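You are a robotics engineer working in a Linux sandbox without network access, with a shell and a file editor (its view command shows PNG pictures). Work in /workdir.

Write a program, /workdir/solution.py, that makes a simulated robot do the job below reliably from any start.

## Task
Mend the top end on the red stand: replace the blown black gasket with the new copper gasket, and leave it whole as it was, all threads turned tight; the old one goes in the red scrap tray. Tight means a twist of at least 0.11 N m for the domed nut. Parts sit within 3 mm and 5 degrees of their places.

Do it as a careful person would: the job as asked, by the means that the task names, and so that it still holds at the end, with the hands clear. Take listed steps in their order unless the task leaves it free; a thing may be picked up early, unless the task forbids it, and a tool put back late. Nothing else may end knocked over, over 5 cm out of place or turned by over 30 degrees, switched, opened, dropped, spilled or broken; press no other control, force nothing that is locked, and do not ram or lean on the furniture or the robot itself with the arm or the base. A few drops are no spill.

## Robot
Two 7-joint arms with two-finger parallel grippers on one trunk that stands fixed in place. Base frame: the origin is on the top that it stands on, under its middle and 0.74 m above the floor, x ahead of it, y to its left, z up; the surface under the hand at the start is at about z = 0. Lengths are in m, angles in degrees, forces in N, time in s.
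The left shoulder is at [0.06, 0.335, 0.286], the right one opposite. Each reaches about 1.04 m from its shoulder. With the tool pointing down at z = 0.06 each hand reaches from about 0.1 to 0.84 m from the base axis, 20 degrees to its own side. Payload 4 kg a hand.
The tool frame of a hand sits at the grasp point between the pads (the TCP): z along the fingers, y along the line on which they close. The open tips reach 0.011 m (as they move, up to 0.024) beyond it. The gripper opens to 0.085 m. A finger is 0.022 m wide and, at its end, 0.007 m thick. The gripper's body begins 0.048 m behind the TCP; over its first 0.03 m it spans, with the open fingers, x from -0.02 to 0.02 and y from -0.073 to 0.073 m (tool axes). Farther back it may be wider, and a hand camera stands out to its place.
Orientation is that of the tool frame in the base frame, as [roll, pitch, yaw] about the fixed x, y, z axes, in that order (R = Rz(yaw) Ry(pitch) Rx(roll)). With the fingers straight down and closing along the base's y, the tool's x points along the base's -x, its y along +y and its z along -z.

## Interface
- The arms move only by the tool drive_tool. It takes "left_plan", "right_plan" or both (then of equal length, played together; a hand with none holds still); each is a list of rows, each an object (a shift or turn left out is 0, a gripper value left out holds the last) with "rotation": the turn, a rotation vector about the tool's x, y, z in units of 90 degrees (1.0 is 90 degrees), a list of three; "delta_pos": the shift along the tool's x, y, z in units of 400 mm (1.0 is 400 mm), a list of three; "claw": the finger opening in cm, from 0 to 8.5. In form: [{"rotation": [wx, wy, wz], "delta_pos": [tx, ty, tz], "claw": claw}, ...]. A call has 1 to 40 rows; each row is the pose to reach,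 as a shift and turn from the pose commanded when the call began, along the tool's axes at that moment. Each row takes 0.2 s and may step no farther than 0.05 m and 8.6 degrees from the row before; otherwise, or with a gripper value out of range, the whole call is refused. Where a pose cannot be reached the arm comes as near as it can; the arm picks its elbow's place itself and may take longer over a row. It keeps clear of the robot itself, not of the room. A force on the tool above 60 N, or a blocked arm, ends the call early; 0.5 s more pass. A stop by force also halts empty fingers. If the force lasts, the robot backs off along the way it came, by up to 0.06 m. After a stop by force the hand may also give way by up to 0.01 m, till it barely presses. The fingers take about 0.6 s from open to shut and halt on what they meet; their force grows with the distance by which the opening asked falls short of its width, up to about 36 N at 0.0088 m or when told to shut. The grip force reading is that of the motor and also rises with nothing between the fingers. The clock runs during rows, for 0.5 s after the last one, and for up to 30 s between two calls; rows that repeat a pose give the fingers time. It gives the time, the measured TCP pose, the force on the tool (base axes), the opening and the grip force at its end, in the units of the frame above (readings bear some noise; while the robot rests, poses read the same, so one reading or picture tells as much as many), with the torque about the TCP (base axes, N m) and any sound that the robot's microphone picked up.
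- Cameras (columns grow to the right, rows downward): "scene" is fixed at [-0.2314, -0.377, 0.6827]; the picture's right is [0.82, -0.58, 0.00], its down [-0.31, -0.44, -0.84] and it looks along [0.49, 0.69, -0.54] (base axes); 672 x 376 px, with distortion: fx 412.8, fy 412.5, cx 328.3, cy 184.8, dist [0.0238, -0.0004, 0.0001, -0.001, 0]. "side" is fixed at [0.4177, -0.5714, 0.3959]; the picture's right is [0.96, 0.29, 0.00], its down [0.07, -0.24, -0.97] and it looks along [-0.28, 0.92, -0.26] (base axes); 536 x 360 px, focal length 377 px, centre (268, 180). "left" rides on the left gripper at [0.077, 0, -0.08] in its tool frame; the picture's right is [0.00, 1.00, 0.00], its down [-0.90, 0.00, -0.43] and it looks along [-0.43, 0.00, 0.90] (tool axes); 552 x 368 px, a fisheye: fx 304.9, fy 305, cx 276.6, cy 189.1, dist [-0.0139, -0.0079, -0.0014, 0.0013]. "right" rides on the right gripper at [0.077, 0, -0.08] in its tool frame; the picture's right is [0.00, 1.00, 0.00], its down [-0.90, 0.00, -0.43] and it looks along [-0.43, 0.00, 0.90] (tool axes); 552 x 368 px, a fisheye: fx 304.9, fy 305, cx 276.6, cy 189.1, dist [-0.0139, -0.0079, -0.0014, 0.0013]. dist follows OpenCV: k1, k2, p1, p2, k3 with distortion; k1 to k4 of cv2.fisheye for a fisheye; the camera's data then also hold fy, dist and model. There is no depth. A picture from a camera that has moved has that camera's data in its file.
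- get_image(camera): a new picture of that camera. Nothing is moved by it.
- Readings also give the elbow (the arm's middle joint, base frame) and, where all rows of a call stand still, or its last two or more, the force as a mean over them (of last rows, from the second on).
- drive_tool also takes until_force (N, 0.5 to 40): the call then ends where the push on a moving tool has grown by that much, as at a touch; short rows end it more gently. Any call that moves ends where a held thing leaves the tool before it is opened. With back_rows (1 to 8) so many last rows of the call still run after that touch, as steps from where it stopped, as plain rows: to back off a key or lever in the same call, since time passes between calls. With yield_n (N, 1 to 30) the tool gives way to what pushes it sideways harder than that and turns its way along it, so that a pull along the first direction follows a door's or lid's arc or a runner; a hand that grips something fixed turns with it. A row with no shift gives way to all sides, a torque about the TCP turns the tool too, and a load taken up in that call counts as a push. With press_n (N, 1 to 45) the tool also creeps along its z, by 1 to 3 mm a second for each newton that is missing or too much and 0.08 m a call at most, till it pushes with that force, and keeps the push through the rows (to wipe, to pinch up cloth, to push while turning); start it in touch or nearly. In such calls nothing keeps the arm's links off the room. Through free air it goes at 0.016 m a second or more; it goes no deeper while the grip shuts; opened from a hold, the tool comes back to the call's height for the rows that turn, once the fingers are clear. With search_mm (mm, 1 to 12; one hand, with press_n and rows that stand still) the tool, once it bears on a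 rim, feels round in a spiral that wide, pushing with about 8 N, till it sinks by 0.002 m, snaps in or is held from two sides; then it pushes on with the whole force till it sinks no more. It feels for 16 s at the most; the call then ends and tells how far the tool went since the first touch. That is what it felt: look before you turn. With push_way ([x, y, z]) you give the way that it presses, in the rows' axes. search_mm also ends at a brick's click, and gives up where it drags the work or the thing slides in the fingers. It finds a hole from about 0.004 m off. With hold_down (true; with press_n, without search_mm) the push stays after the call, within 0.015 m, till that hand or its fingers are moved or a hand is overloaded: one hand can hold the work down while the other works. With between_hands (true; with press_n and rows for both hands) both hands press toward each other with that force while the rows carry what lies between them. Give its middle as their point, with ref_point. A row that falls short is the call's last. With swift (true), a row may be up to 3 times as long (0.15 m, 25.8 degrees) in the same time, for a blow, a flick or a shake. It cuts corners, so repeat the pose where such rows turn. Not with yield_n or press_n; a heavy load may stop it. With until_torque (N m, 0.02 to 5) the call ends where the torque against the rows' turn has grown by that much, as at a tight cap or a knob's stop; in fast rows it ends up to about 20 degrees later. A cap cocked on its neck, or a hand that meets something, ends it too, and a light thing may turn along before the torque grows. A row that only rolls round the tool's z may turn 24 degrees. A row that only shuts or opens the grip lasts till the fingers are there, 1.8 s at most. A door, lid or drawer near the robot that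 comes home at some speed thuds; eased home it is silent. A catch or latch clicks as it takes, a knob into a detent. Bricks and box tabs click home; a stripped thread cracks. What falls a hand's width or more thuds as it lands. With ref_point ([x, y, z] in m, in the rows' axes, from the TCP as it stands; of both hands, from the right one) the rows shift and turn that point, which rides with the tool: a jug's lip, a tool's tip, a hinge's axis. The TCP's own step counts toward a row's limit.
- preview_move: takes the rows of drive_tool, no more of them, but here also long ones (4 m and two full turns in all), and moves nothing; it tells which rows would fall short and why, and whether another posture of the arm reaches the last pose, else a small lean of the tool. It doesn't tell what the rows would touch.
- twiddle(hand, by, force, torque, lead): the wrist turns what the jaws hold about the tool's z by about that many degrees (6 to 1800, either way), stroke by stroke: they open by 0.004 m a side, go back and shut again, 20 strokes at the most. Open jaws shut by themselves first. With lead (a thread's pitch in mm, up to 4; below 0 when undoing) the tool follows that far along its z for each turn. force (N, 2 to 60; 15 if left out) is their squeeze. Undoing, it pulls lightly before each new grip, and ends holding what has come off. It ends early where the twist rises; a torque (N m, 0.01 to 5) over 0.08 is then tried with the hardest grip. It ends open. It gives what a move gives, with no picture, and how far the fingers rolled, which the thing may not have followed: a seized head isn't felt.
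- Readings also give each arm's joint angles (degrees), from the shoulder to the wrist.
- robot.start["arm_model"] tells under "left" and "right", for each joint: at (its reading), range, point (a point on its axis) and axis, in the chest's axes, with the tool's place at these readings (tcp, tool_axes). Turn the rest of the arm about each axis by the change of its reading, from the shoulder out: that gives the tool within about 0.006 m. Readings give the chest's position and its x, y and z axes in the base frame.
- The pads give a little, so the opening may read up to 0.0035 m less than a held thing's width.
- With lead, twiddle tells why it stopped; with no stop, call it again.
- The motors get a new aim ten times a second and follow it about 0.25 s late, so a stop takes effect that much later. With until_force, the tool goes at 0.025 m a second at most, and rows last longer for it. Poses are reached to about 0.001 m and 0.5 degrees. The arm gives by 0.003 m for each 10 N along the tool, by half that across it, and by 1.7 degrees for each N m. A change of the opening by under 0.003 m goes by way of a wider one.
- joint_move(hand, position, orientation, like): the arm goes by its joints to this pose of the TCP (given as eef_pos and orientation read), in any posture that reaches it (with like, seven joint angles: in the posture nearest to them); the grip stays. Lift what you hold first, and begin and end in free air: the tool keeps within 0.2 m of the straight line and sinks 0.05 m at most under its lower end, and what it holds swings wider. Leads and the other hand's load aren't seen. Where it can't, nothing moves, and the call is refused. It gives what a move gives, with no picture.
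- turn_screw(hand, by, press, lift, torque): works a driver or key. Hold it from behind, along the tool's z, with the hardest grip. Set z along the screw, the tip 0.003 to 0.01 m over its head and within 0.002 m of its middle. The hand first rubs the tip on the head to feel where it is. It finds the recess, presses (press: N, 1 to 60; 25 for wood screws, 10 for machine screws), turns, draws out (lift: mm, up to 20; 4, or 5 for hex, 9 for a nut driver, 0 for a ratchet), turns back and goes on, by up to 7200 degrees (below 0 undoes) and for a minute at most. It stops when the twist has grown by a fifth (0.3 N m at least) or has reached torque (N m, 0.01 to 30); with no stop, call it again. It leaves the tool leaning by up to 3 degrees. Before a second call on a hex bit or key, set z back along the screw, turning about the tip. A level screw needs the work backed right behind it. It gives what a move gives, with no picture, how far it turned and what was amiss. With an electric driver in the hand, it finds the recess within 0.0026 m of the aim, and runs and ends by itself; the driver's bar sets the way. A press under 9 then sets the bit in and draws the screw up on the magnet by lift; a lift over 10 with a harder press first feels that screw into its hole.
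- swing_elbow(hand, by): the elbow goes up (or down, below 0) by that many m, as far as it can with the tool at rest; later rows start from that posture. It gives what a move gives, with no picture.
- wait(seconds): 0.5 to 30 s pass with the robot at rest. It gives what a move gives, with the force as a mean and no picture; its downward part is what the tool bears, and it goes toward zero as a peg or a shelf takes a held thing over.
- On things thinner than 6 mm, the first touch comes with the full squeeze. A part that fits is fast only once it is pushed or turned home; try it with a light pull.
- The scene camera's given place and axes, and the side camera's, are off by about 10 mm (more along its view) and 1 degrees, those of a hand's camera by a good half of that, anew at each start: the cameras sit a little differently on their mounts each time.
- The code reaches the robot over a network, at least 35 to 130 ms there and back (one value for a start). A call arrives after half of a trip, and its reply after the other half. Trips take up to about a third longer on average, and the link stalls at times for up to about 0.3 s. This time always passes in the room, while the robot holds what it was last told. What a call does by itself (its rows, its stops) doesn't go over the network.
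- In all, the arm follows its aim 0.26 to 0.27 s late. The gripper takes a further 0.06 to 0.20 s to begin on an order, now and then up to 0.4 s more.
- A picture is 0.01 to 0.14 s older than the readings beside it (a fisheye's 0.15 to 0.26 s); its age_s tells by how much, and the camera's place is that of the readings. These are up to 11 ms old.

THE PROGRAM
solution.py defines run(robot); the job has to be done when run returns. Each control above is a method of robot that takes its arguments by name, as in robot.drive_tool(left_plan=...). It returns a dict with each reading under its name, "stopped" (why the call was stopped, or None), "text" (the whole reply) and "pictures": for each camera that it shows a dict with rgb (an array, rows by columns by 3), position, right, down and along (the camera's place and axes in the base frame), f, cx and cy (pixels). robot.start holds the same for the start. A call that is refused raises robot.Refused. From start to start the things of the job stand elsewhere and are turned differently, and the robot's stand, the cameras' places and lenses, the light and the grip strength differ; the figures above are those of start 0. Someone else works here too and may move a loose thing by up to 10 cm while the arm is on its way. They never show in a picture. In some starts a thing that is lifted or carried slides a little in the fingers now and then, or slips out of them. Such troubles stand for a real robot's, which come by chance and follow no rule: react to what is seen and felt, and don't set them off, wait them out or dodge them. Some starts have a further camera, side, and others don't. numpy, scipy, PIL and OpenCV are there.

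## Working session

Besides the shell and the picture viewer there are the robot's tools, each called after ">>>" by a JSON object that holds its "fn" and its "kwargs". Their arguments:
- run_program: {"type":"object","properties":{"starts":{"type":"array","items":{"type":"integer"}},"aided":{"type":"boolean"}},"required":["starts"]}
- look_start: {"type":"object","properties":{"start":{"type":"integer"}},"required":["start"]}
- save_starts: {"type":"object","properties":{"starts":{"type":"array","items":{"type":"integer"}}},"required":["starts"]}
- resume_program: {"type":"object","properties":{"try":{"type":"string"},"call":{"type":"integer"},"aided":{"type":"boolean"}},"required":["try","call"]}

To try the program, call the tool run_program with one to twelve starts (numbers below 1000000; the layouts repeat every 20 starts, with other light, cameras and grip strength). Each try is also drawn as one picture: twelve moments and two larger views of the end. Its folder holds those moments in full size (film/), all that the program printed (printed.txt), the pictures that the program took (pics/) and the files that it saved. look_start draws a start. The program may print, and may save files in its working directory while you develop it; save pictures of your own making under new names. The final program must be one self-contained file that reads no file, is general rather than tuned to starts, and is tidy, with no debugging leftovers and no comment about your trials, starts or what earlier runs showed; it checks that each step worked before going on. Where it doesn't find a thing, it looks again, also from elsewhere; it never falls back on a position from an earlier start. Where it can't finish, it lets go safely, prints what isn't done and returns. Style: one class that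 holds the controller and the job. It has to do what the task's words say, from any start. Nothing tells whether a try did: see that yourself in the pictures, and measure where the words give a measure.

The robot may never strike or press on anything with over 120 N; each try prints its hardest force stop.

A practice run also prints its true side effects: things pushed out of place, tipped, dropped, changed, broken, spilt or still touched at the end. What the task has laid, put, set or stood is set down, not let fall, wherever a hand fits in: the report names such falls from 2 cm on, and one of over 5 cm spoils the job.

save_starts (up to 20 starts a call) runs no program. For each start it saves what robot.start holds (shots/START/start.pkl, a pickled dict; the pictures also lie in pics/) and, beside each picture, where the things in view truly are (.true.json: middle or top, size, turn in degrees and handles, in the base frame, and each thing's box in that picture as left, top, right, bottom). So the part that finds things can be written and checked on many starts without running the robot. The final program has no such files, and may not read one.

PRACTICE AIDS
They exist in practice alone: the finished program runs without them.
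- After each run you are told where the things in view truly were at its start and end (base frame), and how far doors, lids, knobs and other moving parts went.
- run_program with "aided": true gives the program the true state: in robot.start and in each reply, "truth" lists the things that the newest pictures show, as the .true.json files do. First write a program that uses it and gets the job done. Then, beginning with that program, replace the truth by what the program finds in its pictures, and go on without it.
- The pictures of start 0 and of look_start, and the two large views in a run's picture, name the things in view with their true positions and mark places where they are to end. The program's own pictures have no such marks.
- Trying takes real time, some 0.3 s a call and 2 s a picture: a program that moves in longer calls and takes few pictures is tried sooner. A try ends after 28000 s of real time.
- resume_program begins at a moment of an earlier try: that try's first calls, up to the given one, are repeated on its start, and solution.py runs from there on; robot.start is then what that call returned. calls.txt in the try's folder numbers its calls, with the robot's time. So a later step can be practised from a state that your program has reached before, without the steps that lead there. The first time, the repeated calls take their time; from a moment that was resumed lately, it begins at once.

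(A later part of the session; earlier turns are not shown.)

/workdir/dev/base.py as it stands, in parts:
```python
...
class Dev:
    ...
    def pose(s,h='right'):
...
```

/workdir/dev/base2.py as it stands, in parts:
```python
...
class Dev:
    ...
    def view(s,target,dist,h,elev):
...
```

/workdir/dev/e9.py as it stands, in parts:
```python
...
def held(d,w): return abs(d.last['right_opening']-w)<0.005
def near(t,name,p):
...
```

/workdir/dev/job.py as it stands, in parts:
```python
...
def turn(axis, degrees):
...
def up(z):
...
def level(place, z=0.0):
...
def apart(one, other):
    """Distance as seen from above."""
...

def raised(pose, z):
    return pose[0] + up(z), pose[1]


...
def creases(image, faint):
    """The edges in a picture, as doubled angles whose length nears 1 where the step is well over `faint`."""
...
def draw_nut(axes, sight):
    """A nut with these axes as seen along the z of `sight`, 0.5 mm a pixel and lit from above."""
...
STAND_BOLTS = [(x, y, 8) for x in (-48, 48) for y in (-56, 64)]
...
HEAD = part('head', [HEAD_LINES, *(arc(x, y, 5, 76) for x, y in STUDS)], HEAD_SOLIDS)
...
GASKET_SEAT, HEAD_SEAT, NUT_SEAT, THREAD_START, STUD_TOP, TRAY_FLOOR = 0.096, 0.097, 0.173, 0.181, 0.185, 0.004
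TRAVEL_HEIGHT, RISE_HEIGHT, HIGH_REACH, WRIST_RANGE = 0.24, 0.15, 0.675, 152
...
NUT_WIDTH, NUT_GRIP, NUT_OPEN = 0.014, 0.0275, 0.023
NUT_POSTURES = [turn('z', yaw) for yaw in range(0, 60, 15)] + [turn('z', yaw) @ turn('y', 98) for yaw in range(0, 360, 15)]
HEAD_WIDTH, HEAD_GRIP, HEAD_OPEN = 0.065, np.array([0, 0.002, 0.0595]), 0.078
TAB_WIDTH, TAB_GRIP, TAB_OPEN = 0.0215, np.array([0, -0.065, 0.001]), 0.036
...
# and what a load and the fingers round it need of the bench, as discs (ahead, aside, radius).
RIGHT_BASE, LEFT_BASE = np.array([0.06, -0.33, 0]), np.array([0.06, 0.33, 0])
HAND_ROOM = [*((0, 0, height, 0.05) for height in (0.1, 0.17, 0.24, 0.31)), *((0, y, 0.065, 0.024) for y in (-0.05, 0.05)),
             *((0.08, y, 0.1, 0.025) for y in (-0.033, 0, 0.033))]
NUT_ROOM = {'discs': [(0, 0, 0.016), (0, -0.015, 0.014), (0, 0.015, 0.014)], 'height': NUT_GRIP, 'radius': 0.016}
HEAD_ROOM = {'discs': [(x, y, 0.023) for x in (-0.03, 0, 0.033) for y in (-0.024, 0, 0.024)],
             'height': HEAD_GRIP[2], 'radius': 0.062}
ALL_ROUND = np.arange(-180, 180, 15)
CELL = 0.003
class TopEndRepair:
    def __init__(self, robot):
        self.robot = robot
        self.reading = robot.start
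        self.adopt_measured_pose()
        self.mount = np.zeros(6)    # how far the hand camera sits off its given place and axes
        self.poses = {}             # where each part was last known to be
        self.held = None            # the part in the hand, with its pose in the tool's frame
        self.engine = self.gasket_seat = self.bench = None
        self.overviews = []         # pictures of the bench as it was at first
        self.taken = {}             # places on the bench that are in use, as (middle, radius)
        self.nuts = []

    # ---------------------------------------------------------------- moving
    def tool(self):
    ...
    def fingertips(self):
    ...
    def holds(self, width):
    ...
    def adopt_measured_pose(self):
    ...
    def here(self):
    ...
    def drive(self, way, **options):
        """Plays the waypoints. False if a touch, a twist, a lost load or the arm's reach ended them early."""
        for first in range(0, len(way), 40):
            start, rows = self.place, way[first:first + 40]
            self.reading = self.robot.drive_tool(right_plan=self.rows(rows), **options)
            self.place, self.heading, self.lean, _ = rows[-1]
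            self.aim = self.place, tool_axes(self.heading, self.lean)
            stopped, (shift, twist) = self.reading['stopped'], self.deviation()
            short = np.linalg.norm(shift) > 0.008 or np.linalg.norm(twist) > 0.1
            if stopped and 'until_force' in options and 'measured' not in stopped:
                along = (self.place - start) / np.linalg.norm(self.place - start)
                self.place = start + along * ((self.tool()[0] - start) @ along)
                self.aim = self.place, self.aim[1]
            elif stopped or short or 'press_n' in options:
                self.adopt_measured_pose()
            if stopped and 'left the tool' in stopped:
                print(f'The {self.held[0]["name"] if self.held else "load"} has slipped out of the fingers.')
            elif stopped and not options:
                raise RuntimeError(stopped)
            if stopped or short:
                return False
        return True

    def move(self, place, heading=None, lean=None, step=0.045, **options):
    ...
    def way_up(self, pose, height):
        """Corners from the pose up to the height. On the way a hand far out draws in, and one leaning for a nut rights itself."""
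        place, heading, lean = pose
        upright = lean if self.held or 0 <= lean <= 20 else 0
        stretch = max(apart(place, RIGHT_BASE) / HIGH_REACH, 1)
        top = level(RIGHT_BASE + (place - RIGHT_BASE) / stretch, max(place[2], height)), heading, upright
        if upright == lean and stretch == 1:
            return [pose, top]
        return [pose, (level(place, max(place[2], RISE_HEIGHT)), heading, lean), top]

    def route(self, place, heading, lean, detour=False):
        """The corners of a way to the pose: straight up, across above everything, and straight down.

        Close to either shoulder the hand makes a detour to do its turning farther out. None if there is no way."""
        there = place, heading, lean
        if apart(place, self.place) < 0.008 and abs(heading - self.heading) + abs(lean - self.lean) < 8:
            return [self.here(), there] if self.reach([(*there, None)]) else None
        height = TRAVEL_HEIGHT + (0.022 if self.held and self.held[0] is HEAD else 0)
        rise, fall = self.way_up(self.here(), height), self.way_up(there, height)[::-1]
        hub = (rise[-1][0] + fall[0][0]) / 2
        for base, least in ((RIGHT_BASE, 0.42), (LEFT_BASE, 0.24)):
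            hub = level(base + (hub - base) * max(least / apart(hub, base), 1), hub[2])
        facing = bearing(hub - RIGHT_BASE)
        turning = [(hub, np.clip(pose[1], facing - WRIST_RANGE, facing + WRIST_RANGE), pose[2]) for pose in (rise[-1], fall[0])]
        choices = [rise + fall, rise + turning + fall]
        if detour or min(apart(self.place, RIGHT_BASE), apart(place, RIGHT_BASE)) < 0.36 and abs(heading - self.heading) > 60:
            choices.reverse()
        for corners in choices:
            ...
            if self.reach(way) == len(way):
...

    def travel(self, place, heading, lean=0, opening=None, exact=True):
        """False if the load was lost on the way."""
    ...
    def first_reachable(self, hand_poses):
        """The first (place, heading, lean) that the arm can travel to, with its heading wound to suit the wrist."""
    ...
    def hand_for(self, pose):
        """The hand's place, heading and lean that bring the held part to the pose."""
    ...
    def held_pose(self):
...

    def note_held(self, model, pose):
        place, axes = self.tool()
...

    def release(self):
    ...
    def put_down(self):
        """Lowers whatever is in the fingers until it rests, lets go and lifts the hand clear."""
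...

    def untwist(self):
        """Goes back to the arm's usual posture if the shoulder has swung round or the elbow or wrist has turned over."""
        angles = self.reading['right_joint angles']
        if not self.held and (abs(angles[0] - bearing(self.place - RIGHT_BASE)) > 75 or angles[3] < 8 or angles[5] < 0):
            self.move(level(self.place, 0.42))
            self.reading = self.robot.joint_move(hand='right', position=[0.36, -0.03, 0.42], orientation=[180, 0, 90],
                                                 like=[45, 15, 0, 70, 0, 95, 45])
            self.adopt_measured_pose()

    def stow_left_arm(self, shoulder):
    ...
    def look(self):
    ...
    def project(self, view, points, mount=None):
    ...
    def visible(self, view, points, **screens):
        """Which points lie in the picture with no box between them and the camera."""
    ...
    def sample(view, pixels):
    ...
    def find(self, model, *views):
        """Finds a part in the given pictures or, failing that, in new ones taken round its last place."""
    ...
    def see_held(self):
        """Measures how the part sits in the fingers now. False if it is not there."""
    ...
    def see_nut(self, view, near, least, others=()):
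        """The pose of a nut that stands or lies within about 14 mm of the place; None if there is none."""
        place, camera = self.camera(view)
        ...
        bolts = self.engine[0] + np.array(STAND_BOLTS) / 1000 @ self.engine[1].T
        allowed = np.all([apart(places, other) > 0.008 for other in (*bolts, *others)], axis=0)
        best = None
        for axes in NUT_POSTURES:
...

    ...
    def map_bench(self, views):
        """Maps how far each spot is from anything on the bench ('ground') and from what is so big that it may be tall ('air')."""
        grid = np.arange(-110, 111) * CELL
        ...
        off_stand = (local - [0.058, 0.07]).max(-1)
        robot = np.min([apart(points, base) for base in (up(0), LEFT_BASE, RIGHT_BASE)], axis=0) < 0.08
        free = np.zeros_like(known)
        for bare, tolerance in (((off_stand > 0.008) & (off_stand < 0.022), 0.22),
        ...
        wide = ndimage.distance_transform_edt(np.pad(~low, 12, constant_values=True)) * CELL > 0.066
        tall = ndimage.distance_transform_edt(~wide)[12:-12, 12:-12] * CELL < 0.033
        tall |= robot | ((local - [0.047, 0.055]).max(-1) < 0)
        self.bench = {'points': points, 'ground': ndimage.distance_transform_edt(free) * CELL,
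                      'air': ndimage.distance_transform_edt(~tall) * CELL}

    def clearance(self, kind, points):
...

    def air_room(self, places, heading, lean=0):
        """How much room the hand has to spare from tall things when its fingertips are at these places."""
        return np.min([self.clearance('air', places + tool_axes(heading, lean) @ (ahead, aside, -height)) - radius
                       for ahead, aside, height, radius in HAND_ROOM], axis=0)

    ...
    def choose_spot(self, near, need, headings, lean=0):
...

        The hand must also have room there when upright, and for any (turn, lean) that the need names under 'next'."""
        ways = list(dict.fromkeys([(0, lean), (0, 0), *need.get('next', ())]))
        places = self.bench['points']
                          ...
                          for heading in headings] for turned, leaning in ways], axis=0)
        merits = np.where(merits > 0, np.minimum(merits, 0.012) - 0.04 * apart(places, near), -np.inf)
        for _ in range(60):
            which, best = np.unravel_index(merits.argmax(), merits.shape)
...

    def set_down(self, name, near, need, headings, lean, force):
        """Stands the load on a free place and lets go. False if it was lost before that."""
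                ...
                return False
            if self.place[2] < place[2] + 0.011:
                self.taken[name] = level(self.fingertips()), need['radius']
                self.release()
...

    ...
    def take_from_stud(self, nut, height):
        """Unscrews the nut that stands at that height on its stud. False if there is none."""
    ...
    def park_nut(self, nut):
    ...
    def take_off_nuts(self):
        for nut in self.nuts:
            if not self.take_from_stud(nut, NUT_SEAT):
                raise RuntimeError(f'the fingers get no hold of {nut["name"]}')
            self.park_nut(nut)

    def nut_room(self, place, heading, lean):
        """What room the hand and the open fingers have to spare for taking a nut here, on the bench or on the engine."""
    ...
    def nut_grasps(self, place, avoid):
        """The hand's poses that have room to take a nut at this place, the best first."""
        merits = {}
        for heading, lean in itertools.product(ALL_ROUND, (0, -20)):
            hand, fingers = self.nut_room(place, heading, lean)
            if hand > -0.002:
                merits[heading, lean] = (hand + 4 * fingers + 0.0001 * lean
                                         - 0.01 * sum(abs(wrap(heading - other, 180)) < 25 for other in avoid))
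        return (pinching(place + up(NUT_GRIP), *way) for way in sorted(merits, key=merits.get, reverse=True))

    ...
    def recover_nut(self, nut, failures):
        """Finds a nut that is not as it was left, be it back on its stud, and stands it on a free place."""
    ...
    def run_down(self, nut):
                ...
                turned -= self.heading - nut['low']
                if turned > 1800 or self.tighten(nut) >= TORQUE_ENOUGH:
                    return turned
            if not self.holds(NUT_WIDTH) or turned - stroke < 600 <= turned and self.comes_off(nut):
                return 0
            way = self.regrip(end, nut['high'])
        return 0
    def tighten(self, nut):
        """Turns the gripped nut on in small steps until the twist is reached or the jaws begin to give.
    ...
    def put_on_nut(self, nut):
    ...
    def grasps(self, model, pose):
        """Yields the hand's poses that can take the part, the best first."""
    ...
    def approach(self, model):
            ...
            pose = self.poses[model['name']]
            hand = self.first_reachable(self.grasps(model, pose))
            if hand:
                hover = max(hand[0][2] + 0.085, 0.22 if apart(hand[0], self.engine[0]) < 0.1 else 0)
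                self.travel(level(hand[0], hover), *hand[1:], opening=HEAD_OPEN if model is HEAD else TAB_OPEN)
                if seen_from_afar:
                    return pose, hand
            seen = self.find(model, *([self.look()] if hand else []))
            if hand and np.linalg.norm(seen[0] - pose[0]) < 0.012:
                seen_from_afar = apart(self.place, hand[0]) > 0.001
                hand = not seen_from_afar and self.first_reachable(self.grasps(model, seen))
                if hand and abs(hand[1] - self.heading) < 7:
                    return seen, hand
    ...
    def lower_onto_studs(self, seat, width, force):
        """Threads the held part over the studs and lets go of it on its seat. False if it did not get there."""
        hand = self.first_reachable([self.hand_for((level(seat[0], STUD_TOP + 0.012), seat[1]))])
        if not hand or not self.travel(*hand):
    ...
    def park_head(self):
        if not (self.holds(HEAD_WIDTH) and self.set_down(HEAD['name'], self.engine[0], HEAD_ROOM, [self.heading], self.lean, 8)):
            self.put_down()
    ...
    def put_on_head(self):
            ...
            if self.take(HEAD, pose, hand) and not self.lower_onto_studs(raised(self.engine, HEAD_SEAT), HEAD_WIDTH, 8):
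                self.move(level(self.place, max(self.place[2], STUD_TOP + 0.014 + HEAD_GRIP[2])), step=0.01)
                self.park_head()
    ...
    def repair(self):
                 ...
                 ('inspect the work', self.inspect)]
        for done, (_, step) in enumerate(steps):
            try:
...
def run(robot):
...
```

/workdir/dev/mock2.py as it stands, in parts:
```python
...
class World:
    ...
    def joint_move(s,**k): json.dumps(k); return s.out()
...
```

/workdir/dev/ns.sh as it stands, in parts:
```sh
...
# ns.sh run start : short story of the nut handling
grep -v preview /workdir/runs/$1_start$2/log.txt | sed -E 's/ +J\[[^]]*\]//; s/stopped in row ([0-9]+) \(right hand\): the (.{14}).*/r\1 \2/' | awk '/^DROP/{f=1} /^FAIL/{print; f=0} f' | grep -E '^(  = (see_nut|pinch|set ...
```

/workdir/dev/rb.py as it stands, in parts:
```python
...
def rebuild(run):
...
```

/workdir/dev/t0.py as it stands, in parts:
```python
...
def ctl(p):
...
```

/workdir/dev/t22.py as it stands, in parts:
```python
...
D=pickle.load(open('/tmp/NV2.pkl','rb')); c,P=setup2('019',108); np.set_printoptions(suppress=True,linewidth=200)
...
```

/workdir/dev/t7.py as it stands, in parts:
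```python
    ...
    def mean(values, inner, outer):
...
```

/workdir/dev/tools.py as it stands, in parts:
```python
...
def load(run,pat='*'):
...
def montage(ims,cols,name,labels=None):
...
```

```bash
cd /workdir/runs; for d in 022_* 023_* 029_* 031_*; do grep -n -E "left the tool|find_nut\(|still_stands.*False|RAISED" $d/log.txt | sed -E 's/ F\[.*STOP/ STOP/; s/J\[.*//; s/stud=.*place/place/; s/stopped in //' | cut -c1-150 | sed "s/^/$d /"; done | head -70
```

```text
022_start121 126:  = still_stands(nut 3) -> True place=[334.7,242.8,0.0] centred=False heading=150.000
022_start121 388:  = still_stands(nut 3) -> True place=[334.5,242.9,0.0] centred=False heading=150.000
022_start126 242:#229 599.8 travel<lower_onto_studs n26 [313.9,-35.0,177.4] h83.2 STOP row 8 (right hand): the held thing left the tool; the commanded pose is now 
022_start126 413:  = still_stands(nut 3) -> False place=[237.6,296.2,0.0] centred=True heading=15.000
022_start126 541:  = find_nut(nut 3 ()) -> None 
022_start126 550:  = recover_nut RAISED RuntimeError('nut 3 is nowhere to be seen')
022_start126 551:  = fetch_nut RAISED RuntimeError('nut 3 is nowhere to be seen')
022_start128 384:  = still_stands(nut 2) -> True place=[75.4,185.3,0.0] centred=False heading=240.000
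022_start130 291:#280 674.4 travel<lower_onto_studs n23 [417.5,105.7,243.5] h90.9 STOP row 10 (right hand): the held thing left the tool; the commanded pose is now
022_start130 393:#382 855.1 travel<measure_stroke n40 [210.3,195.2,239.2] h164.2 STOP row 22 (right hand): the held thing left the tool; the commanded pose is now 
022_start130 401:  = find_nut(nut 2 ()) -> [205.1,203.0,0.0]/[0.0,0.0,45.0] 
022_start130 410:#399 878.8 travel<set_down n39 [193.6,218.1,241.0] h107.8 STOP row 24 (right hand): the held thing left the tool; the commanded pose is now the me
022_start130 438:  = find_nut(nut 2 ()) -> [113.3,19.0,0.0]/[0.0,0.0,45.0] 
022_start130 456:  = still_stands(nut 2) -> True place=[188.7,216.6,0.0] centred=False heading=75.000
022_start130 464:  = still_stands(nut 2) -> True place=[189.4,217.3,0.0] centred=False heading=75.000
023_start133 257:  = approach RAISED RuntimeError('the new gasket is out of reach')
023_start134 76:#79 251.8 travel<set_down n20 [57.9,188.8,180.9] h-105.2 STOP row 15 (right hand): the held thing left the tool; the commanded pose is now the meas
023_start134 86:  = find_nut(nut 2 ()) -> [64.1,195.9,0.0]/[0.0,0.0,45.0] 
023_start134 96:#96 277.2 travel<set_down n22 [55.1,188.5,64.3] h-105.3 STOP row 21 (right hand): the held thing left the tool; the commanded pose is now the measu
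023_start134 107:  = find_nut(nut 2 ()) -> [58.8,185.1,0.0]/[0.0,0.0,30.0] 
023_start134 127:  = still_stands(nut 2) -> True place=[58.8,189.2,0.0] centred=False heading=255.000
023_start134 381:  = still_stands(nut 2) -> True place=[58.4,187.9,0.0] centred=False heading=255.000
023_start146 229:#216 602.4 travel<lower_onto_studs n26 [310.2,-35.8,236.5] h83.4 STOP row 12 (right hand): the held thing left the tool; the commanded pose is now
023_start148 212:  = still_stands(nut 4) -> True place=[58.0,129.9,0.0] centred=False heading=90.000
023_start148 371:  = find_nut(nut 1 (([374.1,16.5,0.0] 150.000))) -> [349.8,32.5,0.0]/[0.0,0.0,0.0] 
023_start148 391:  = still_stands(nut 1) -> True place=[316.6,223.7,0.0] centred=False heading=-105.000
023_start148 401:  = still_stands(nut 1) -> True place=[316.6,223.5,0.0] centred=False heading=-105.000
023_start148 610:  = still_stands(nut 4) -> True place=[57.5,130.2,0.0] centred=False heading=90.000
029_start149 405:  = find_nut(nut 3 (([401.5,175.1,0.0] 75.000))) -> [487.2,161.6,0.0]/[0.0,0.0,0.0] 
029_start149 421:  = still_stands(nut 3) -> True place=[401.1,175.0,0.0] centred=False heading=75.000
029_start149 429:  = still_stands(nut 3) -> True place=[401.1,174.7,0.0] centred=False heading=75.000
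029_start150 235:#221 583.5 travel<lower_onto_studs n29 [413.3,-164.0,180.6] h87.2 STOP row 8 (right hand): the held thing left the tool; the commanded pose is now
029_start154 109:#108 371.5 travel<set_down n32 [288.5,170.7,241.1] h95.5 STOP row 22 (right hand): the held thing left the tool; the commanded pose is now the mea
029_start154 137:  = find_nut(nut 3 ()) -> [268.0,157.3,0.0]/[0.0,0.0,30.0] 
029_start154 155:  = still_stands(nut 3) -> True place=[300.9,176.4,0.0] centred=False heading=75.000
029_start154 310:#301 717.0 travel<lower_onto_studs n26 [-17.5,143.5,262.5] h89.8 STOP row 14 (right hand): the held thing left the tool; the commanded pose is now
029_start154 460:  = still_stands(nut 3) -> True place=[301.0,176.6,0.0] centred=False heading=75.000
029_start155 344:  = still_stands(nut 2) -> False place=[177.4,248.5,0.0] centred=True heading=-15.000
029_start155 370:  = find_nut(nut 2 ()) -> [238.6,293.1,0.0]/[0.0,0.0,15.0] 
029_start155 392:  = still_stands(nut 2) -> True place=[56.4,189.5,0.0] centred=False heading=255.000
029_start155 400:  = still_stands(nut 2) -> True place=[56.5,189.8,0.0] centred=False heading=255.000
031_start164 501:#377 890.3 travel<measure_stroke n31 [222.4,226.5,226.9] h90.1 STOP row 8 (right hand): the held thing left the tool; the commanded pose is now th
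031_start164 553:  = find_nut(nut 3 ()) -> [145.5,223.5,0.0]/[180.0,82.0,-0.0] 
031_start164 579:  = still_stands(nut 3) -> False place=[349.4,94.5,0.0] centred=False heading=120.000
031_start164 590:  = find_nut(nut 3 ()) -> [348.6,93.5,0.0]/[180.0,82.0,90.0] 
031_start164 622:  = still_stands(nut 3) -> True place=[317.3,123.2,0.0] centred=False heading=90.000
031_start164 635:  = still_stands(nut 3) -> True place=[317.8,122.4,0.0] centred=False heading=90.000
031_start170 259:  = choose_spot RAISED RuntimeError('there is no free place on the bench')
031_start170 260:  = set_down RAISED RuntimeError('there is no free place on the bench')
```

```bash
cd /workdir/dev; cat x5.py; ls -d ../runs/* | sed 's/.*\///; s/_.*//' | uniq -c | tr '\n' ' '; for r in 015 016 017 018 019 020 021 025 026 027; do echo -n "$r: "; cat ../runs/${r}_*/log.txt 2>/dev/null | grep -c "= see_nut"; done
```

```text
def run(robot):
    spy = Spy(robot); c = TopEndRepair(spy); rng = np.random.default_rng(int(robot.start['pictures']['right']['rgb'].sum()) % 100000)
    def T(tag):
        r = spy.get_image(camera='right'); studs = np.array([n['stud'] for n in c.nuts[1:]])
        L = [x for x in r['truth'] if 'domed' in x['name'] and apart(studs, np.array(x['centre'])).min() > 0.003]
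        print('TRUTH', tag, [(x.get('centre'), x.get('tilt')) for x in L], file=LOG)
    try:
        c.survey(); nut = c.nuts[0]; c.take_from_stud(nut, NUT_SEAT)
        for k in range(4):
            spot = level(nut['stud'], 0.24) + turn('z', rng.uniform(0, 360)) @ (rng.uniform(0.003, 0.045), 0, 0)
            c.measure_stroke(nut); c.travel(spot, c.heading)
            print('DROP', fmt(spot - c.engine[0]), file=LOG); c.grip(c.opening() + 0.008); c.drive([(*c.here(), 0.0)] * 3); T('dropped')
            c.park_nut(nut); T('recovered')
            for _ in range(4):
                if c.fetch_nut(nut): break
            T('fetched'); print('OFF', fmt(c.tool()[0]), file=LOG)
        c.park_nut(nut); print('all recovered')
    except Exception as e:
        print(repr(e)); print('FAIL', repr(e), file=LOG); print(traceback.format_exc(), file=LOG); c.give_up()
      1 002       1 003       1 004       4 005       1 006       8 007       8 008       2 009       1 010       1 011       9 012       6 013       8 014       1 015       1 016       1 017      12 018       6 019      12 020      10 021      12 022      12 023      12 024       6 025       1 026       1 027      12 028      12 029      12 030       4 031       1 032 015: 0
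016: 0
017: 0
018: 0
019: 0
020: 208
021: 146
025: 0
026: 0
027: 0
```

```bash
cd /workdir/dev; nproc; cat > u2.py <<'E'
from rb import *
import pickle, os
from multiprocessing import Pool
def probe(c,view,near):
    """see_nut, also giving the patch, stamp and silhouette of the best match"""
    place, camera = c.camera(view)
    along = near + up(0.008) - place
    sight = np.array([np.cross(camera[:, 1], along), np.cross(along, np.cross(camera[:, 1], along)), along]).T
    sight /= np.linalg.norm(sight, axis=0)
    grid = np.arange(-56, 57) * 0.0005
    rays = along + grid[:, None] * sight[:, 0] + grid[:, None, None] * sight[:, 1]
    image = np.log(np.maximum(c.sample(view, c.project(view, place + rays)), 0) + 0.1)
    field = cv2.GaussianBlur(creases(image, 0.08), (0, 0), 1.3)
    disc = np.float32(np.hypot(*np.mgrid[-28:29, -28:29]) < 27)
    strength = np.sqrt(cv2.matchTemplate((field ** 2).sum(2), disc, cv2.TM_CCORR) + 15)
    places = (place + rays * (near[2] + 0.0085 - place[2]) / rays[..., 2:])[28:-28, 28:-28]
    bolts = c.engine[0] + np.array(STAND_BOLTS) / 1000 @ c.engine[1].T
    allowed = np.all([apart(places, other) > 0.008 for other in bolts], axis=0)
    best,least=None,0
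    for axes in NUT_POSTURES:
        d=draw_nut(axes, sight)
        stamp = cv2.GaussianBlur(creases(d, 0.09), (0, 0), 1.3) * disc[..., None]
        score = allowed * cv2.matchTemplate(field, stamp / np.linalg.norm(stamp), cv2.TM_CCORR) / strength + 0.04 * axes[2, 2]
        if score.max() > least:
            r,k=np.unravel_index(score.argmax(),score.shape); least=score.max()
            best=dict(score=least,place=level(places[r,k],near[2]),upright=axes[2,2]>0.5,image=image[r:r+57,k:k+57],field=field[r:r+57,k:k+57],stamp=stamp,light=d[...,0])
    return best
def work(d):
    cv2.setNumThreads(1); out=[]; rng=np.random.default_rng(1)
    if not os.path.exists(d+'/state.pkl'): return out
    P=[pickle.load(open(f,'rb')) for f in sorted(glob.glob(d+'/v*.pkl'))]; c=ctl(P[0])
    c.mount,c.engine,c.poses,c.bench,c.taken=pickle.load(open(d+'/state.pkl','rb')); negs=0
    for i,p in enumerate(P):
        if not p.get('truth') or not p['tag'].endswith(('find_nut','still_stands')) : continue
        v=view(c,p); c.adopt_measured_pose(); tip=level(c.fingertips())
        nuts=[np.array(x['centre']) for x in p['truth'] if 'domed' in x['name']]
        for n in nuts:
            if apart(n,tip)<0.02 and n[2]<0.03:
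                b=probe(c,v,level(n)+[*rng.uniform(-.004,.004,2),0]); b.update(true=bool(apart(b['place'],n)<0.005),pos=True,src=(d,i),z=n[2]); out.append(b)
        if p['tag'].endswith('find_nut') and c.place[2]<0.1 and negs<45:
            for a in np.arange(-0.025,0.08,0.025):
                for s in np.arange(-0.075,0.08,0.025):
                    q=tip+turn('z',c.heading)@(a,s,0)
                    ring=q+np.array([(x,y,0.008) for x in(-.025,0,.025) for y in(-.025,0,.025)])
                    if min([apart(q,n) for n in nuts]+[1])<0.035 or not c.visible(v,ring).all() or c.clearance('ground',q[None])[0]>0.012: continue
                    if rng.random()<0.6: continue
                    b=probe(c,v,q); negs+=1
                    if b: b.update(true=False,pos=False,src=(d,i),z=0); out.append(b)
    return out
if __name__=='__main__':
    ds=sorted(glob.glob('/workdir/runs/020_*')+glob.glob('/workdir/runs/021_*'))
    with Pool(os.cpu_count()) as pool: D=sum(pool.map(work,ds,1),[])
    c,P=rebuild('030_start164'); N={p['tag']:p for p in P}
    for k in '450 480 494 529 535 567 574 580 587 602 609'.split():
        v=view(c,N[k]); c.adopt_measured_pose(); b=probe(c,v,level(c.fingertips())); b.update(true=False,pos=False,src=('164',k),z=0); D.append(b)
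    pickle.dump(D,open('D.pkl','wb'))
    print(len(D),sum(b['true'] for b in D),sum(b['pos'] for b in D))
    for name,f in (('upright',lambda b:b['true'] and b['upright']),('lying',lambda b:b['true'] and not b['upright']),('false',lambda b:not b['pos']),('164',lambda b:b['src'][0]=='164')):
        s=np.array([b['score'] for b in D if f(b)]); print(name,len(s),np.percentile(s,[0,2,10,50,90,98,100]).round(2))
E
OMP_NUM_THREADS=1 OPENBLAS_NUM_THREADS=1 timeout 570 python u2.py
```

```text
2
919 141 145
upright 72 [0.33 0.34 0.53 0.69 0.79 0.8  0.81]
lying 69 [0.45 0.49 0.53 0.61 0.67 0.7  0.72]
false 774 [0.05 0.06 0.17 0.3  0.39 0.47 0.59]
164 11 [0.27 0.28 0.28 0.37 0.41 0.42 0.42]
```

```bash
cd /workdir/dev; cat > u3.py <<'E'
from rb import *
import pickle
D=pickle.load(open('D.pkl','rb'))
yy,xx=np.mgrid[-28:29,-28:29]
for b in D:
    prod=(b['field']*b['stamp']).sum(2); w=(b['stamp']**2).sum(2); tot=prod.sum()/w.sum()
    b['half']=min(prod[m].sum()/w[m].sum()/tot for a in np.radians(np.arange(0,360,45)) for m in [xx*np.cos(a)+yy*np.sin(a)>0])
    core=np.hypot(xx,yy)<10; im=b['image']
    b['red']=np.median(im[...,0][core]-im[...,2][core]); 
    b['tex']=np.sqrt((b['field'][core]**2).sum(1)).mean()
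    b['rg']=np.percentile(im[...,0][core]-im[...,1][core],25)
for key in ('half','red','rg','tex'):
  print(key)
  for name,f in (('upright',lambda b:b['true'] and b['upright']),('lying',lambda b:b['true'] and not b['upright']),('false>.38',lambda b:not b['pos'] and b['score']>0.38),('false>.45',lambda b:not b['pos'] and b['score']>0.45)):
    s=np.array([b[key] for b in D if f(b)]); print('  ',name,len(s),np.percentile(s,[0,2,10,25,50,75,90,98,100]).round(2))
pic=lambda b:cv2.resize(np.clip((np.exp(b['image'])-0.1)*110,0,255).astype(np.uint8),None,fx=2,fy=2)
F=sorted([b for b in D if not b['pos']],key=lambda b:-b['score'])[:40]; T=sorted([b for b in D if b['true']],key=lambda b:b['score'])[:20]
montage([pic(b) for b in F+T],10,'a',[f"{b['score']:.2f} {b['half']:.2f}" for b in F+T])
E
python u3.py
```

```text
half
   upright 72 [0.56 0.58 0.67 0.77 0.84 0.9  0.92 0.94 0.97]
   lying 69 [0.58 0.72 0.78 0.84 0.88 0.92 0.94 0.96 0.98]
   false>.38 89 [-0.19 -0.11  0.04  0.42  0.57  0.66  0.79  0.87  0.88]
   false>.45 19 [0.32 0.39 0.51 0.56 0.64 0.75 0.84 0.87 0.88]
red
   upright 72 [-0.17 -0.17 -0.15 -0.14 -0.06 -0.02  0.    0.04  0.05]
   lying 69 [-0.22 -0.17 -0.15 -0.09 -0.03  0.01  0.02  0.05  0.12]
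   false>.38 89 [-0.28 -0.23  0.06  0.3   0.51  0.77  0.93  1.02  1.05]
   false>.45 19 [0.05 0.16 0.36 0.47 0.75 0.84 0.95 1.02 1.02]
rg
   upright 72 [-0.15 -0.14 -0.09 -0.07 -0.03 -0.02 -0.    0.02  0.02]
   lying 69 [-0.25 -0.12 -0.09 -0.06 -0.04 -0.02  0.    0.01  0.04]
   false>.38 89 [-0.26 -0.22 -0.    0.03  0.24  0.34  0.45  0.83  0.92]
   false>.45 19 [-0.02 -0.01  0.02  0.21  0.24  0.33  0.35  0.35  0.36]
tex
   upright 72 [0.25 0.4  0.43 0.46 0.48 0.52 0.57 0.6  0.61]
   lying 69 [0.25 0.25 0.26 0.29 0.33 0.36 0.39 0.46 0.51]
   false>.38 89 [0.01 0.03 0.1  0.19 0.38 0.46 0.51 0.59 0.61]
   false>.45 19 [0.37 0.37 0.38 0.41 0.47 0.52 0.58 0.61 0.61]
```

View /workdir/pics/a.png

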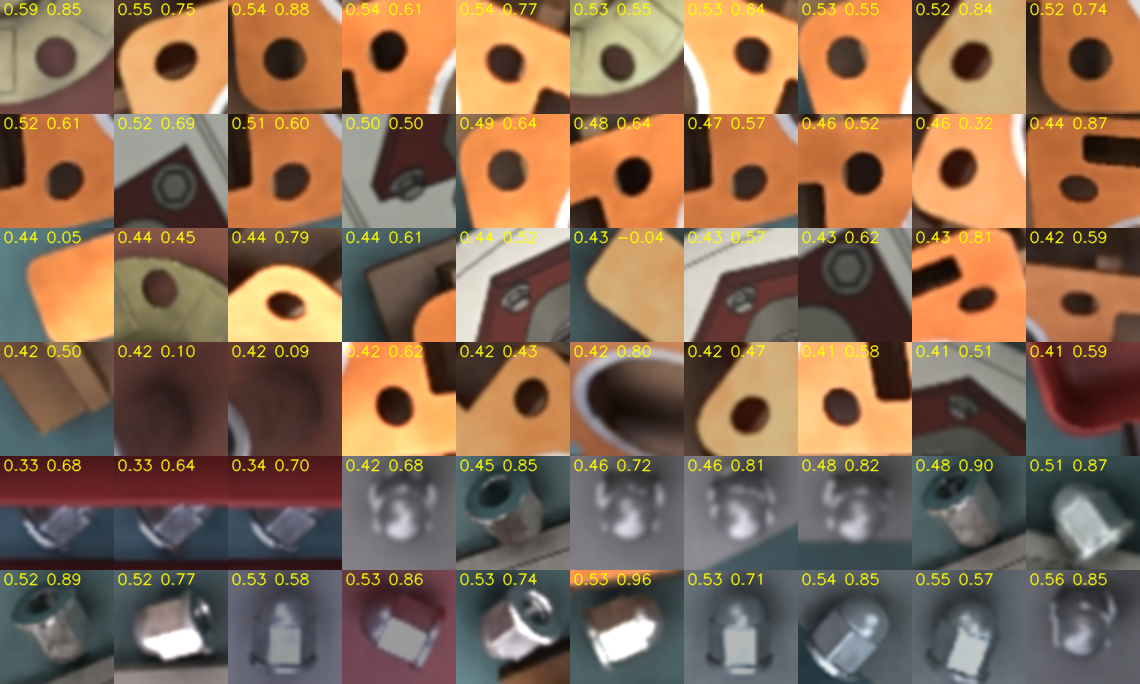

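```bash
cd /workdir/dev; cat > p14.py <<'E'
s=open('job.py').read()
def rep(a,b):
    global s
    assert s.count(a)==1,(s.count(a),a)
    s=s.replace(a,b)

rep('''def raised(pose, z):''','''def kept_off(place, base, least):
    """The place, pushed straight away from the base if it is nearer than that."""
    return level(base + (place - base) * max(least / apart(place, base), 1), place[2])


def raised(pose, z):''')
rep('''self.held[0]["name"] if self.held else "load"''','''self.held[0]["name"] if self.held else "nut"''')
rep('''RIGHT_BASE, LEFT_BASE = np.array([0.06, -0.33, 0]), np.array([0.06, 0.33, 0])
''','''RIGHT_BASE, LEFT_BASE, HOME = np.array([0.06, -0.33, 0]), np.array([0.06, 0.33, 0]), np.array([0.36, -0.03, 0.42])
''')
rep('''        top = level(RIGHT_BASE + (place - RIGHT_BASE) / stretch, max(place[2], height)), heading, upright
        if upright == lean and stretch == 1:
            return [pose, top]
        return [pose, (level(place, max(place[2], RISE_HEIGHT)), heading, lean), top]
''','''        top = level(RIGHT_BASE + (place - RIGHT_BASE) / stretch, max(place[2], height))
        if upright == lean and stretch == 1:
            return [pose, (top, heading, lean)]
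        return [pose, (level(place, max(place[2], RISE_HEIGHT)), heading, lean),
                (kept_off(top, LEFT_BASE, 0.16 if stretch > 1 else 0), heading, upright)]
''')
rep('''        height = TRAVEL_HEIGHT + (0.022 if self.held and self.held[0] is HEAD else 0)
''','''        height = max(TRAVEL_HEIGHT, STUD_TOP + 0.017 + self.hang() if self.held and self.held[0] is HEAD else 0)
''')
rep('''        hub = (rise[-1][0] + fall[0][0]) / 2
        for base, least in ((RIGHT_BASE, 0.42), (LEFT_BASE, 0.24)):
            hub = level(base + (hub - base) * max(least / apart(hub, base), 1), hub[2])
''','''        hub = kept_off(kept_off((rise[-1][0] + fall[0][0]) / 2, RIGHT_BASE, 0.42), LEFT_BASE, 0.24)
''')
rep('''    def note_held(self, model, pose):''','''    def hang(self):
        """How far the held part's foot is below the TCP."""
        return self.tool()[0][2] - self.held_pose()[0][2]

    def note_held(self, model, pose):''')
rep('''            self.move(level(self.place, 0.42))
            self.reading = self.robot.joint_move(hand='right', position=[0.36, -0.03, 0.42], orientation=[180, 0, 90],
                                                 like=[45, 15, 0, 70, 0, 95, 45])
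            self.adopt_measured_pose()
''','''            self.go_home()
''')
rep('''    def untwist(self):''','''    def go_home(self):
        """Lifts the empty hand high over the bench and brings the arm into its usual posture."""
        for corner in self.way_up(self.here(), TRAVEL_HEIGHT)[1:]:
            self.move(*corner)
        self.move(level(0.7 * self.place + 0.3 * HOME, HOME[2]))
        self.reading = self.robot.joint_move(hand='right', position=HOME.tolist(), orientation=[180, 0, 90],
                                             like=[45, 15, 0, 70, 0, 95, 45])
        self.adopt_measured_pose()

    def untwist(self):''')
rep('''        """Goes back to the arm's usual posture if the shoulder has swung round or the elbow or wrist has turned over."""''',
    '''        """Goes home if the shoulder has swung round or the elbow or wrist has turned over."""''')

# seeing nuts
rep('''        allowed = np.all([apart(places, other) > 0.008 for other in (*bolts, *others)], axis=0)
''','''        reddish = ndimage.uniform_filter(np.float32(image[..., 0] - image[..., 2] > 0.25), 17)[28:-28, 28:-28]
        allowed = (reddish < 0.6) & np.all([apart(places, other) > 0.008 for other in (*bolts, *others)], axis=0)
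''')
rep('''"""The pose of a nut that stands or lies within about 14 mm of the place; None if there is none."""''',
    '''"""The pose of a steel-grey nut that stands or lies within about 14 mm of the place; None if there is none."""''')

# room
rep('''        """Maps how far each spot is from anything on the bench ('ground') and from what is so big that it may be tall ('air')."""''',
    '''        """Maps how far each spot is from anything on the bench ('ground'), from the engine and the robot ('solid'),
        and from these and whatever else is so big that it may be tall ('air')."""''')
rep('''        robot = np.min([apart(points, base) for base in (up(0), LEFT_BASE, RIGHT_BASE)], axis=0) < 0.08
''','''        off_robot = np.min([apart(points, base) for base in (up(0), LEFT_BASE, RIGHT_BASE)], axis=0)
        robot, solid = off_robot < 0.08, (off_robot < 0.062) | ((local - [0.047, 0.055]).max(-1) < 0)
''')
rep('''        tall = ndimage.distance_transform_edt(~wide)[12:-12, 12:-12] * CELL < 0.033
        tall |= robot | ((local - [0.047, 0.055]).max(-1) < 0)
        self.bench = {'points': points, 'ground': ndimage.distance_transform_edt(free) * CELL,
                      'air': ndimage.distance_transform_edt(~tall) * CELL}
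''','''        tall = robot | solid | (ndimage.distance_transform_edt(~wide)[12:-12, 12:-12] * CELL < 0.033)
        self.bench = {'points': points, **{kind: ndimage.distance_transform_edt(~things) * CELL
                                           for kind, things in (('ground', ~free), ('solid', solid), ('air', tall))}}
''')
rep('''    def air_room(self, places, heading, lean=0):''','''    def air_room(self, places, heading, lean=0, kind='air'):''')
rep('''self.clearance('air', places + tool_axes''','''self.clearance(kind, places + tool_axes''')
rep('''        merits = np.where(merits > 0, np.minimum(merits, 0.012) - 0.04 * apart(places, near), -np.inf)
''','''        awkward = np.maximum(apart(places, RIGHT_BASE) - 0.58, 0) + np.maximum(0.25 - apart(places, LEFT_BASE), 0)
        merits = np.where(merits > 0, np.minimum(merits, 0.012) - 0.04 * apart(places, near) - need['ease'] * awkward, -np.inf)
''')
rep('''        The hand must also have room there when upright, and for any (turn, lean) that the need names under 'next'."""''',
    '''        The hand must also have room there when upright, and for any (turn, lean) that the need names under 'next'.
        Its 'ease' tells how much to prefer places well within reach and away from the left arm."""''')
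rep("""'height': NUT_GRIP, 'radius': 0.016}""","""'height': NUT_GRIP, 'radius': 0.016, 'ease': 0.2}""")
rep("""'height': HEAD_GRIP[2], 'radius': 0.062}""","""'height': HEAD_GRIP[2], 'radius': 0.062, 'ease': 0}""")
rep('''            if self.place[2] < place[2] + 0.011:
                self.taken[name] = level''','''            if self.place[2] < place[2] + 0.011 or self.held and self.see_held() and self.held_pose()[0][2] < 0.008:
                self.taken[name] = level''')
rep('''        if not (self.holds(HEAD_WIDTH) and self.set_down(HEAD['name'], self.engine[0], HEAD_ROOM, [self.heading], self.lean, 8)):''',
    '''        need = {**HEAD_ROOM, 'height': self.hang()}
        if not (self.holds(HEAD_WIDTH) and self.set_down(HEAD['name'], self.engine[0], need, [self.heading], self.lean, 8)):''')
rep('''self.hand_for((level(seat[0], STUD_TOP + 0.012), seat[1]))''','''self.hand_for((level(seat[0], STUD_TOP + 0.016), seat[1]))''')
rep('''self.move(level(self.place, max(self.place[2], STUD_TOP + 0.014 + HEAD_GRIP[2])), step=0.01)''',
    '''self.move(level(self.place, max(self.place[2], STUD_TOP + 0.014 + self.hang())), step=0.01)''')

rep('''        """The hand's poses that have room to take a nut at this place, the best first."""
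        merits = {}
        for heading, lean in itertools.product(ALL_ROUND, (0, -20)):
            hand, fingers = self.nut_room(place, heading, lean)
            if hand > -0.002:
                merits[heading, lean] = (hand + 4 * fingers + 0.0001 * lean
''','''        """The hand's poses that can take a nut at this place, the best first.

        Over bare bench these include, last, those that come close to something that may or may not be tall."""
        merits, bare = {}, place[2] == 0 and self.clearance('ground', place[None])[0] > 0
        for heading, lean in itertools.product(ALL_ROUND, (0, -20, 20)):
            hand, fingers = self.nut_room(place, heading, lean)
            if hand > -0.002 or bare and self.air_room(place[None], heading, lean, 'solid')[0] > 0:
                merits[heading, lean] = (min(hand, 3 * hand) + 4 * fingers - 0.0001 * abs(lean)
''')

# approach
rep('''            hand = self.first_reachable(self.grasps(model, pose))
            if hand:
                hover = max(hand[0][2] + 0.085, 0.22 if apart(hand[0], self.engine[0]) < 0.1 else 0)
                self.travel(level(hand[0], hover), *hand[1:], opening=HEAD_OPEN if model is HEAD else TAB_OPEN)
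                if seen_from_afar:
                    return pose, hand
            seen = self.find(model, *([self.look()] if hand else []))
            if hand and np.linalg.norm(seen[0] - pose[0]) < 0.012:
''','''            hand = self.first_reachable(self.grasps(model, pose))
            over = hand and self.first_reachable(
                (level(hand[0], max(hand[0][2] + lift, 0.22 if apart(hand[0], self.engine[0]) < 0.1 else 0)), *hand[1:])
                for lift in (0.085, 0.055))
            if over:
                self.travel(*over, opening=HEAD_OPEN if model is HEAD else TAB_OPEN)
                if seen_from_afar:
                    return pose, hand
            seen = self.find(model, *([self.look()] if over else []))
            if over and np.linalg.norm(seen[0] - pose[0]) < 0.012:
''')

# steps can be taken up again
rep('''            if not self.take_from_stud(nut, NUT_SEAT):
                raise RuntimeError(f'the fingers get no hold of {nut["name"]}')
            self.park_nut(nut)
''','''            if 'place' not in nut:
                self.take_from_stud(nut, NUT_SEAT)
                self.park_nut(nut)
            elif nut['name'] not in self.taken:
                self.recover_nut(nut, [])
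''')
rep('''                self.tighten(nut)
                self.release()
                return
''','''                self.tighten(nut)
                self.release()
                del nut['place']
                return
''')
rep('''        for nut in self.nuts:
            self.put_on_nut(nut)
''','''        for nut in self.nuts:
            if 'place' in nut:
                self.put_on_nut(nut)
''')
rep('''        self.nuts = []
''','''        self.nuts = []              # each with its 'stud' and, while it is off, the 'place' where it was last known to be
''')
a=s.index("        for done, (_, step) in enumerate(steps):"); b=s.index("def run(robot):")
s=s[:a]+'''        for done, (name, step) in enumerate(steps):
            if not any(self.attempt(name, step) for _ in range(3)):
                print(f'Stopped. Not done: {", ".join(name for name, _ in steps[done:])}.')
                return
        print('The top end is mended.')

    def attempt(self, name, step):
        """Takes up a step where it stands. If it fails, lets go safely, draws the hand clear and gives False."""
        try:
            step()
            return True
        except (RuntimeError, self.robot.Refused) as trouble:
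            print(f'Could not {name}: {trouble}.')
        try:
            self.adopt_measured_pose()
            self.put_down()
            self.go_home()
        except (RuntimeError, self.robot.Refused) as trouble:
            print(f'The hand could not be drawn clear: {trouble}.')
        return False


'''+s[b:]
open('job.py','w').write(s)
E
python p14.py && grep -n "give_up\|nut\['place'\]\|'place'" job.py | cut -c1-170; sed -n 1,200p mock2.py | head -120
```

```text
196:        self.nuts = []              # each with its 'stud' and, while it is off, the 'place' where it was last known to be
890:        hand = self.first_reachable([(level(nut['place'], 0.08), nut['heading'], 0)])
891:        pose = hand and self.travel(*hand, opening=0.03) and self.see_nut(self.look(), nut['place'], 0.33)
892:        if pose and not (nut['centred'] and apart(pose[0], nut['place']) < 0.003):
898:            if 'place' not in nut:
913:                fingers = np.minimum(fingers, apart(corners, nut['place']) - 0.009)
952:        others = [other['stud'] for other in self.nuts] + [other['place'] for other in self.nuts if other['name'] in self.taken]
953:        for place in self.suspects([] if failures else [nut['place']]):
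1008:            on_stud = apart(nut['place'], nut['stud']) < 0.05 and not failures and self.take_from_stud(nut, THREAD_START)
1022:        self.travel(level(nut['place'], 0.048), self.heading)
1023:        if not self.feel(level(nut['place'], NUT_GRIP), 6):
1030:        self.recover_nut(nut, [(nut['place'], self.heading)])
1095:                del nut['place']
1104:            if 'place' in nut:
from t0 import *
import os
if os.environ.get('SOL'):
    os.makedirs('/tmp/mock',exist_ok=True); os.chdir('/tmp/mock'); exec(open('/workdir/solution.py').read())
import random
class World:
    class Refused(Exception): pass
    def __init__(s,n,P,slip=()):
        s.start=pickle.load(open(f'/workdir/shots/{n%20}/start.pkl','rb')); s.l={k:v for k,v in s.start.items() if k!='pictures'}
        s.p=np.array(s.l['right_eef_pos']); s.R=Rotation.from_euler('xyz',s.l['right_orientation'],degrees=True).as_matrix()
        s.h=s.l['right_joint angles'][6]+bearing(s.p-RIGHT_BASE); s.o=0.085; s.t=0; s.calls=0; s.held=None; s.mz=0; s.E=eng(n); T=things(n); s.maxrot=0
        g=T['new copper gasket']; R=turn('z',g['yaw']+90)
        s.poses={'head':(s.E+up(HEAD_SEAT),np.eye(3)),'old gasket':(s.E+up(GASKET_SEAT),np.eye(3)),'new gasket':(np.array(g['centre'])+R@[0,0.0105,-0.001],R),'scrap tray':(level(T['scrap tray']['top']),turn('z',T['scrap tray']['yaw']+90)),'top end':(s.E,np.eye(3))}
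        s.nuts=[{'p':s.E+[x/1000,y/1000,NUT_SEAT],'t':0.} for x,y in STUDS]; s.slip=list(slip); s.log=[]
    def out(s,stopped=None):
        s.l.update(right_eef_pos=s.p.tolist(),right_orientation=Rotation.from_matrix(s.R).as_euler('xyz',degrees=True).tolist(),right_opening=s.o,right_grasp_force=30 if s.held else 0,stopped=stopped,right_moment=[0,0,s.mz],t=s.t)
        s.l['right_joint angles']=[bearing(s.p-RIGHT_BASE)]+[0,0,70,0,60]+[s.h-bearing(s.p-RIGHT_BASE)]; assert abs(s.l['right_joint angles'][6])<170,s.l['right_joint angles']; return dict(s.l)
    def floor(s,name,p):
        if apart(p,s.E)<0.01: return HEAD_SEAT if name=='head' else GASKET_SEAT
        return 0.004 if apart(p,s.poses['scrap tray'][0])<0.05 else 0
    def letgo(s):
        if isinstance(s.held,dict):
            if s.held['t'] is None: s.log.append(('nut drop',round(s.held['p'][2],4))); s.held['p']=level(s.held['p'])
        elif s.held:
            n=s.held[0]; p,R=s.poses[n]; f=s.floor(n,p); s.log.append((n,round(p[2]-f,4))); s.poses[n]=level(p,f),turn('z',bearing(R[:,0]))
        s.held=None
    def claw(s,o):
        if s.held:
            if o>s.o: s.letgo(); s.o=o
            return
        s.o=o
        if o>0.005: return
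        for n in s.nuts:
            if apart(n['p'],s.p)<0.004 and abs(s.p[2]-NUT_GRIP-n['p'][2])<0.006: s.held=n; s.o=NUT_WIDTH; s.dz=s.p[2]-n['p'][2]; return
        for n,g,w in(('head',HEAD_GRIP,HEAD_WIDTH),('old gasket',TAB_GRIP,TAB_WIDTH),('new gasket',TAB_GRIP,TAB_WIDTH)):
            p,R=s.poses[n]
            if np.linalg.norm(p+R@g-s.p-(0 if n=='head' else 0.017)*s.R[:,2])<0.009: s.held=(n,(p-s.p)@s.R,s.R.T@R); s.o=w; return
    def drive_tool(s,right_plan,until_force=None,until_torque=None,**kw):
        assert 0<len(right_plan)<=40; json.dumps(right_plan); s.calls+=1; s.t+=0.6
        p=np.zeros(3);Q=Rotation.identity();p0,R0=s.p,s.R
        for r in right_plan:
            q=np.array(r['delta_pos'])*.4;W=Rotation.from_rotvec(np.array(r['rotation'])*90,degrees=True); w=(Q.inv()*W).as_rotvec(degrees=True); s.maxrot=max(s.maxrot,np.linalg.norm(r['rotation'])*90)
            assert np.linalg.norm(q-p)<=0.05 and (np.linalg.norm(w)<=8.6 or (np.hypot(*w[:2])<0.5 and abs(w[2])<=24 and np.linalg.norm(q-p)<0.002)),(q-p,w)
            s.t+=max(0.2,np.linalg.norm(q-p)/0.025 if until_force else 0); p,Q=q,W
            s.p=p0+R0@p; s.R=R0@Q.as_matrix(); dh=wrap(bearing(s.R[:,1])+90-s.h); s.h+=dh; s.mz=0
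            if 'claw' in r:
                assert 0<=r['claw']<=8.5; s.t+=0.3*(abs(r['claw']/100-s.o)>0.003); s.claw(r['claw']/100)
            force='the force on the tool changed by as much as was asked; the commanded pose now lies on the row\'s line'
            if isinstance(s.held,dict):
                n=s.held
                if n['t'] is not None:
                    n['t']+=dh; n['p'][2]=NUT_SEAT+PITCH*max(n['t'],0)/360
                    if n['t']<0:
                        s.mz=-n['t']*0.012
                        if until_torque and s.mz>until_torque: return s.out('measured')
                    if n['t']>2230: n['t']=None
                    elif until_force and s.p[2]-s.dz-n['p'][2]>0.002: s.p[2]=n['p'][2]+s.dz+0.002; return s.out(force)
                else:
                    f=THREAD_START if any(apart(s.p,s.E+[x/1000,y/1000,0])<0.003 for x,y in STUDS) else 0
                    n['p']=s.p-up(s.dz)
                    if n['p'][2]<=f+1e-4 and f and dh<0: n['t']=2200.
                    if n['p'][2]<f and until_force: s.p[2]=f+s.dz; n['p'][2]=f; return s.out(force)
            elif s.held:
                n,a,b=s.held; s.poses[n]=s.p+s.R@a,s.R@b; f=s.floor(n,s.poses[n][0])
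                if s.poses[n][0][2]<f-0.0005:
                    assert until_force,(n,s.poses[n][0]); s.p[2]+=f-s.poses[n][0][2]; s.poses[n]=s.p+s.R@a,s.R@b; return s.out(force)
            if s.held and s.slip and s.t>s.slip[0] and s.p[2]>0.235 and not (isinstance(s.held,dict) and s.held['t'] is not None):
                s.slip.pop(0); s.letgo(); s.o=0; return s.out('the held thing left the tool; measured')
        return s.out()
    def joint_move(s,**k): json.dumps(k); return s.out()
    def preview_move(s,right_plan): assert len(right_plan)<=40; json.dumps(right_plan); return {}
    def get_image(s,camera): return {'pictures':{'right':s.pic}}
class M(TopEndRepair):
    def look(s):
        if not s.queue: return 'mock'
        p=s.queue.pop(0); s.world.pic=p; keep=s.reading; s.reading=p; v=super().look(); s.reading=keep; return v
    def best_fit(s,v,m,g,free,least=0.5):
        if v!='mock': return super().best_fit(v,m,g,free)
        return s.world.poses[m['name']]
    def spot(s,v,m,near,r):
        if v!='mock': return super().spot(v,m,near,r)
        p=s.world.poses[m['name']]; return p if apart(p[0],near)<r else None
    def leave_gasket(s): pass
    def route(s,p,h,l,detour=False): return super().route(p,h,l) if abs(h-bearing(p-RIGHT_BASE))<160 else None
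    def see_nut(s,v,near,least,others=()): return ([(level(n["p"]),np.eye(3)) for n in s.world.nuts if n["p"][2]<0.01 and apart(n["p"],near)<0.014]+[None])[0]
    def changes(s,v,floor,least): return [level(n["p"]) for n in s.world.nuts if n["p"][2]<0.01 and floor==0]
if __name__=='__main__':
  for a in sys.argv[1:]:
    n,*slip=map(int,a.split(',')); P=load(f'012_start{n}'); w=World(n,P,slip); c=M(Spy(w) if os.environ.get('SOL') else w); c.world=w; c.queue=P[:6]; c.repair(); print(n,round(w.t),w.calls,round(w.maxrot),w.log,[round(x['t'] or 0) for x in w.nuts])
```

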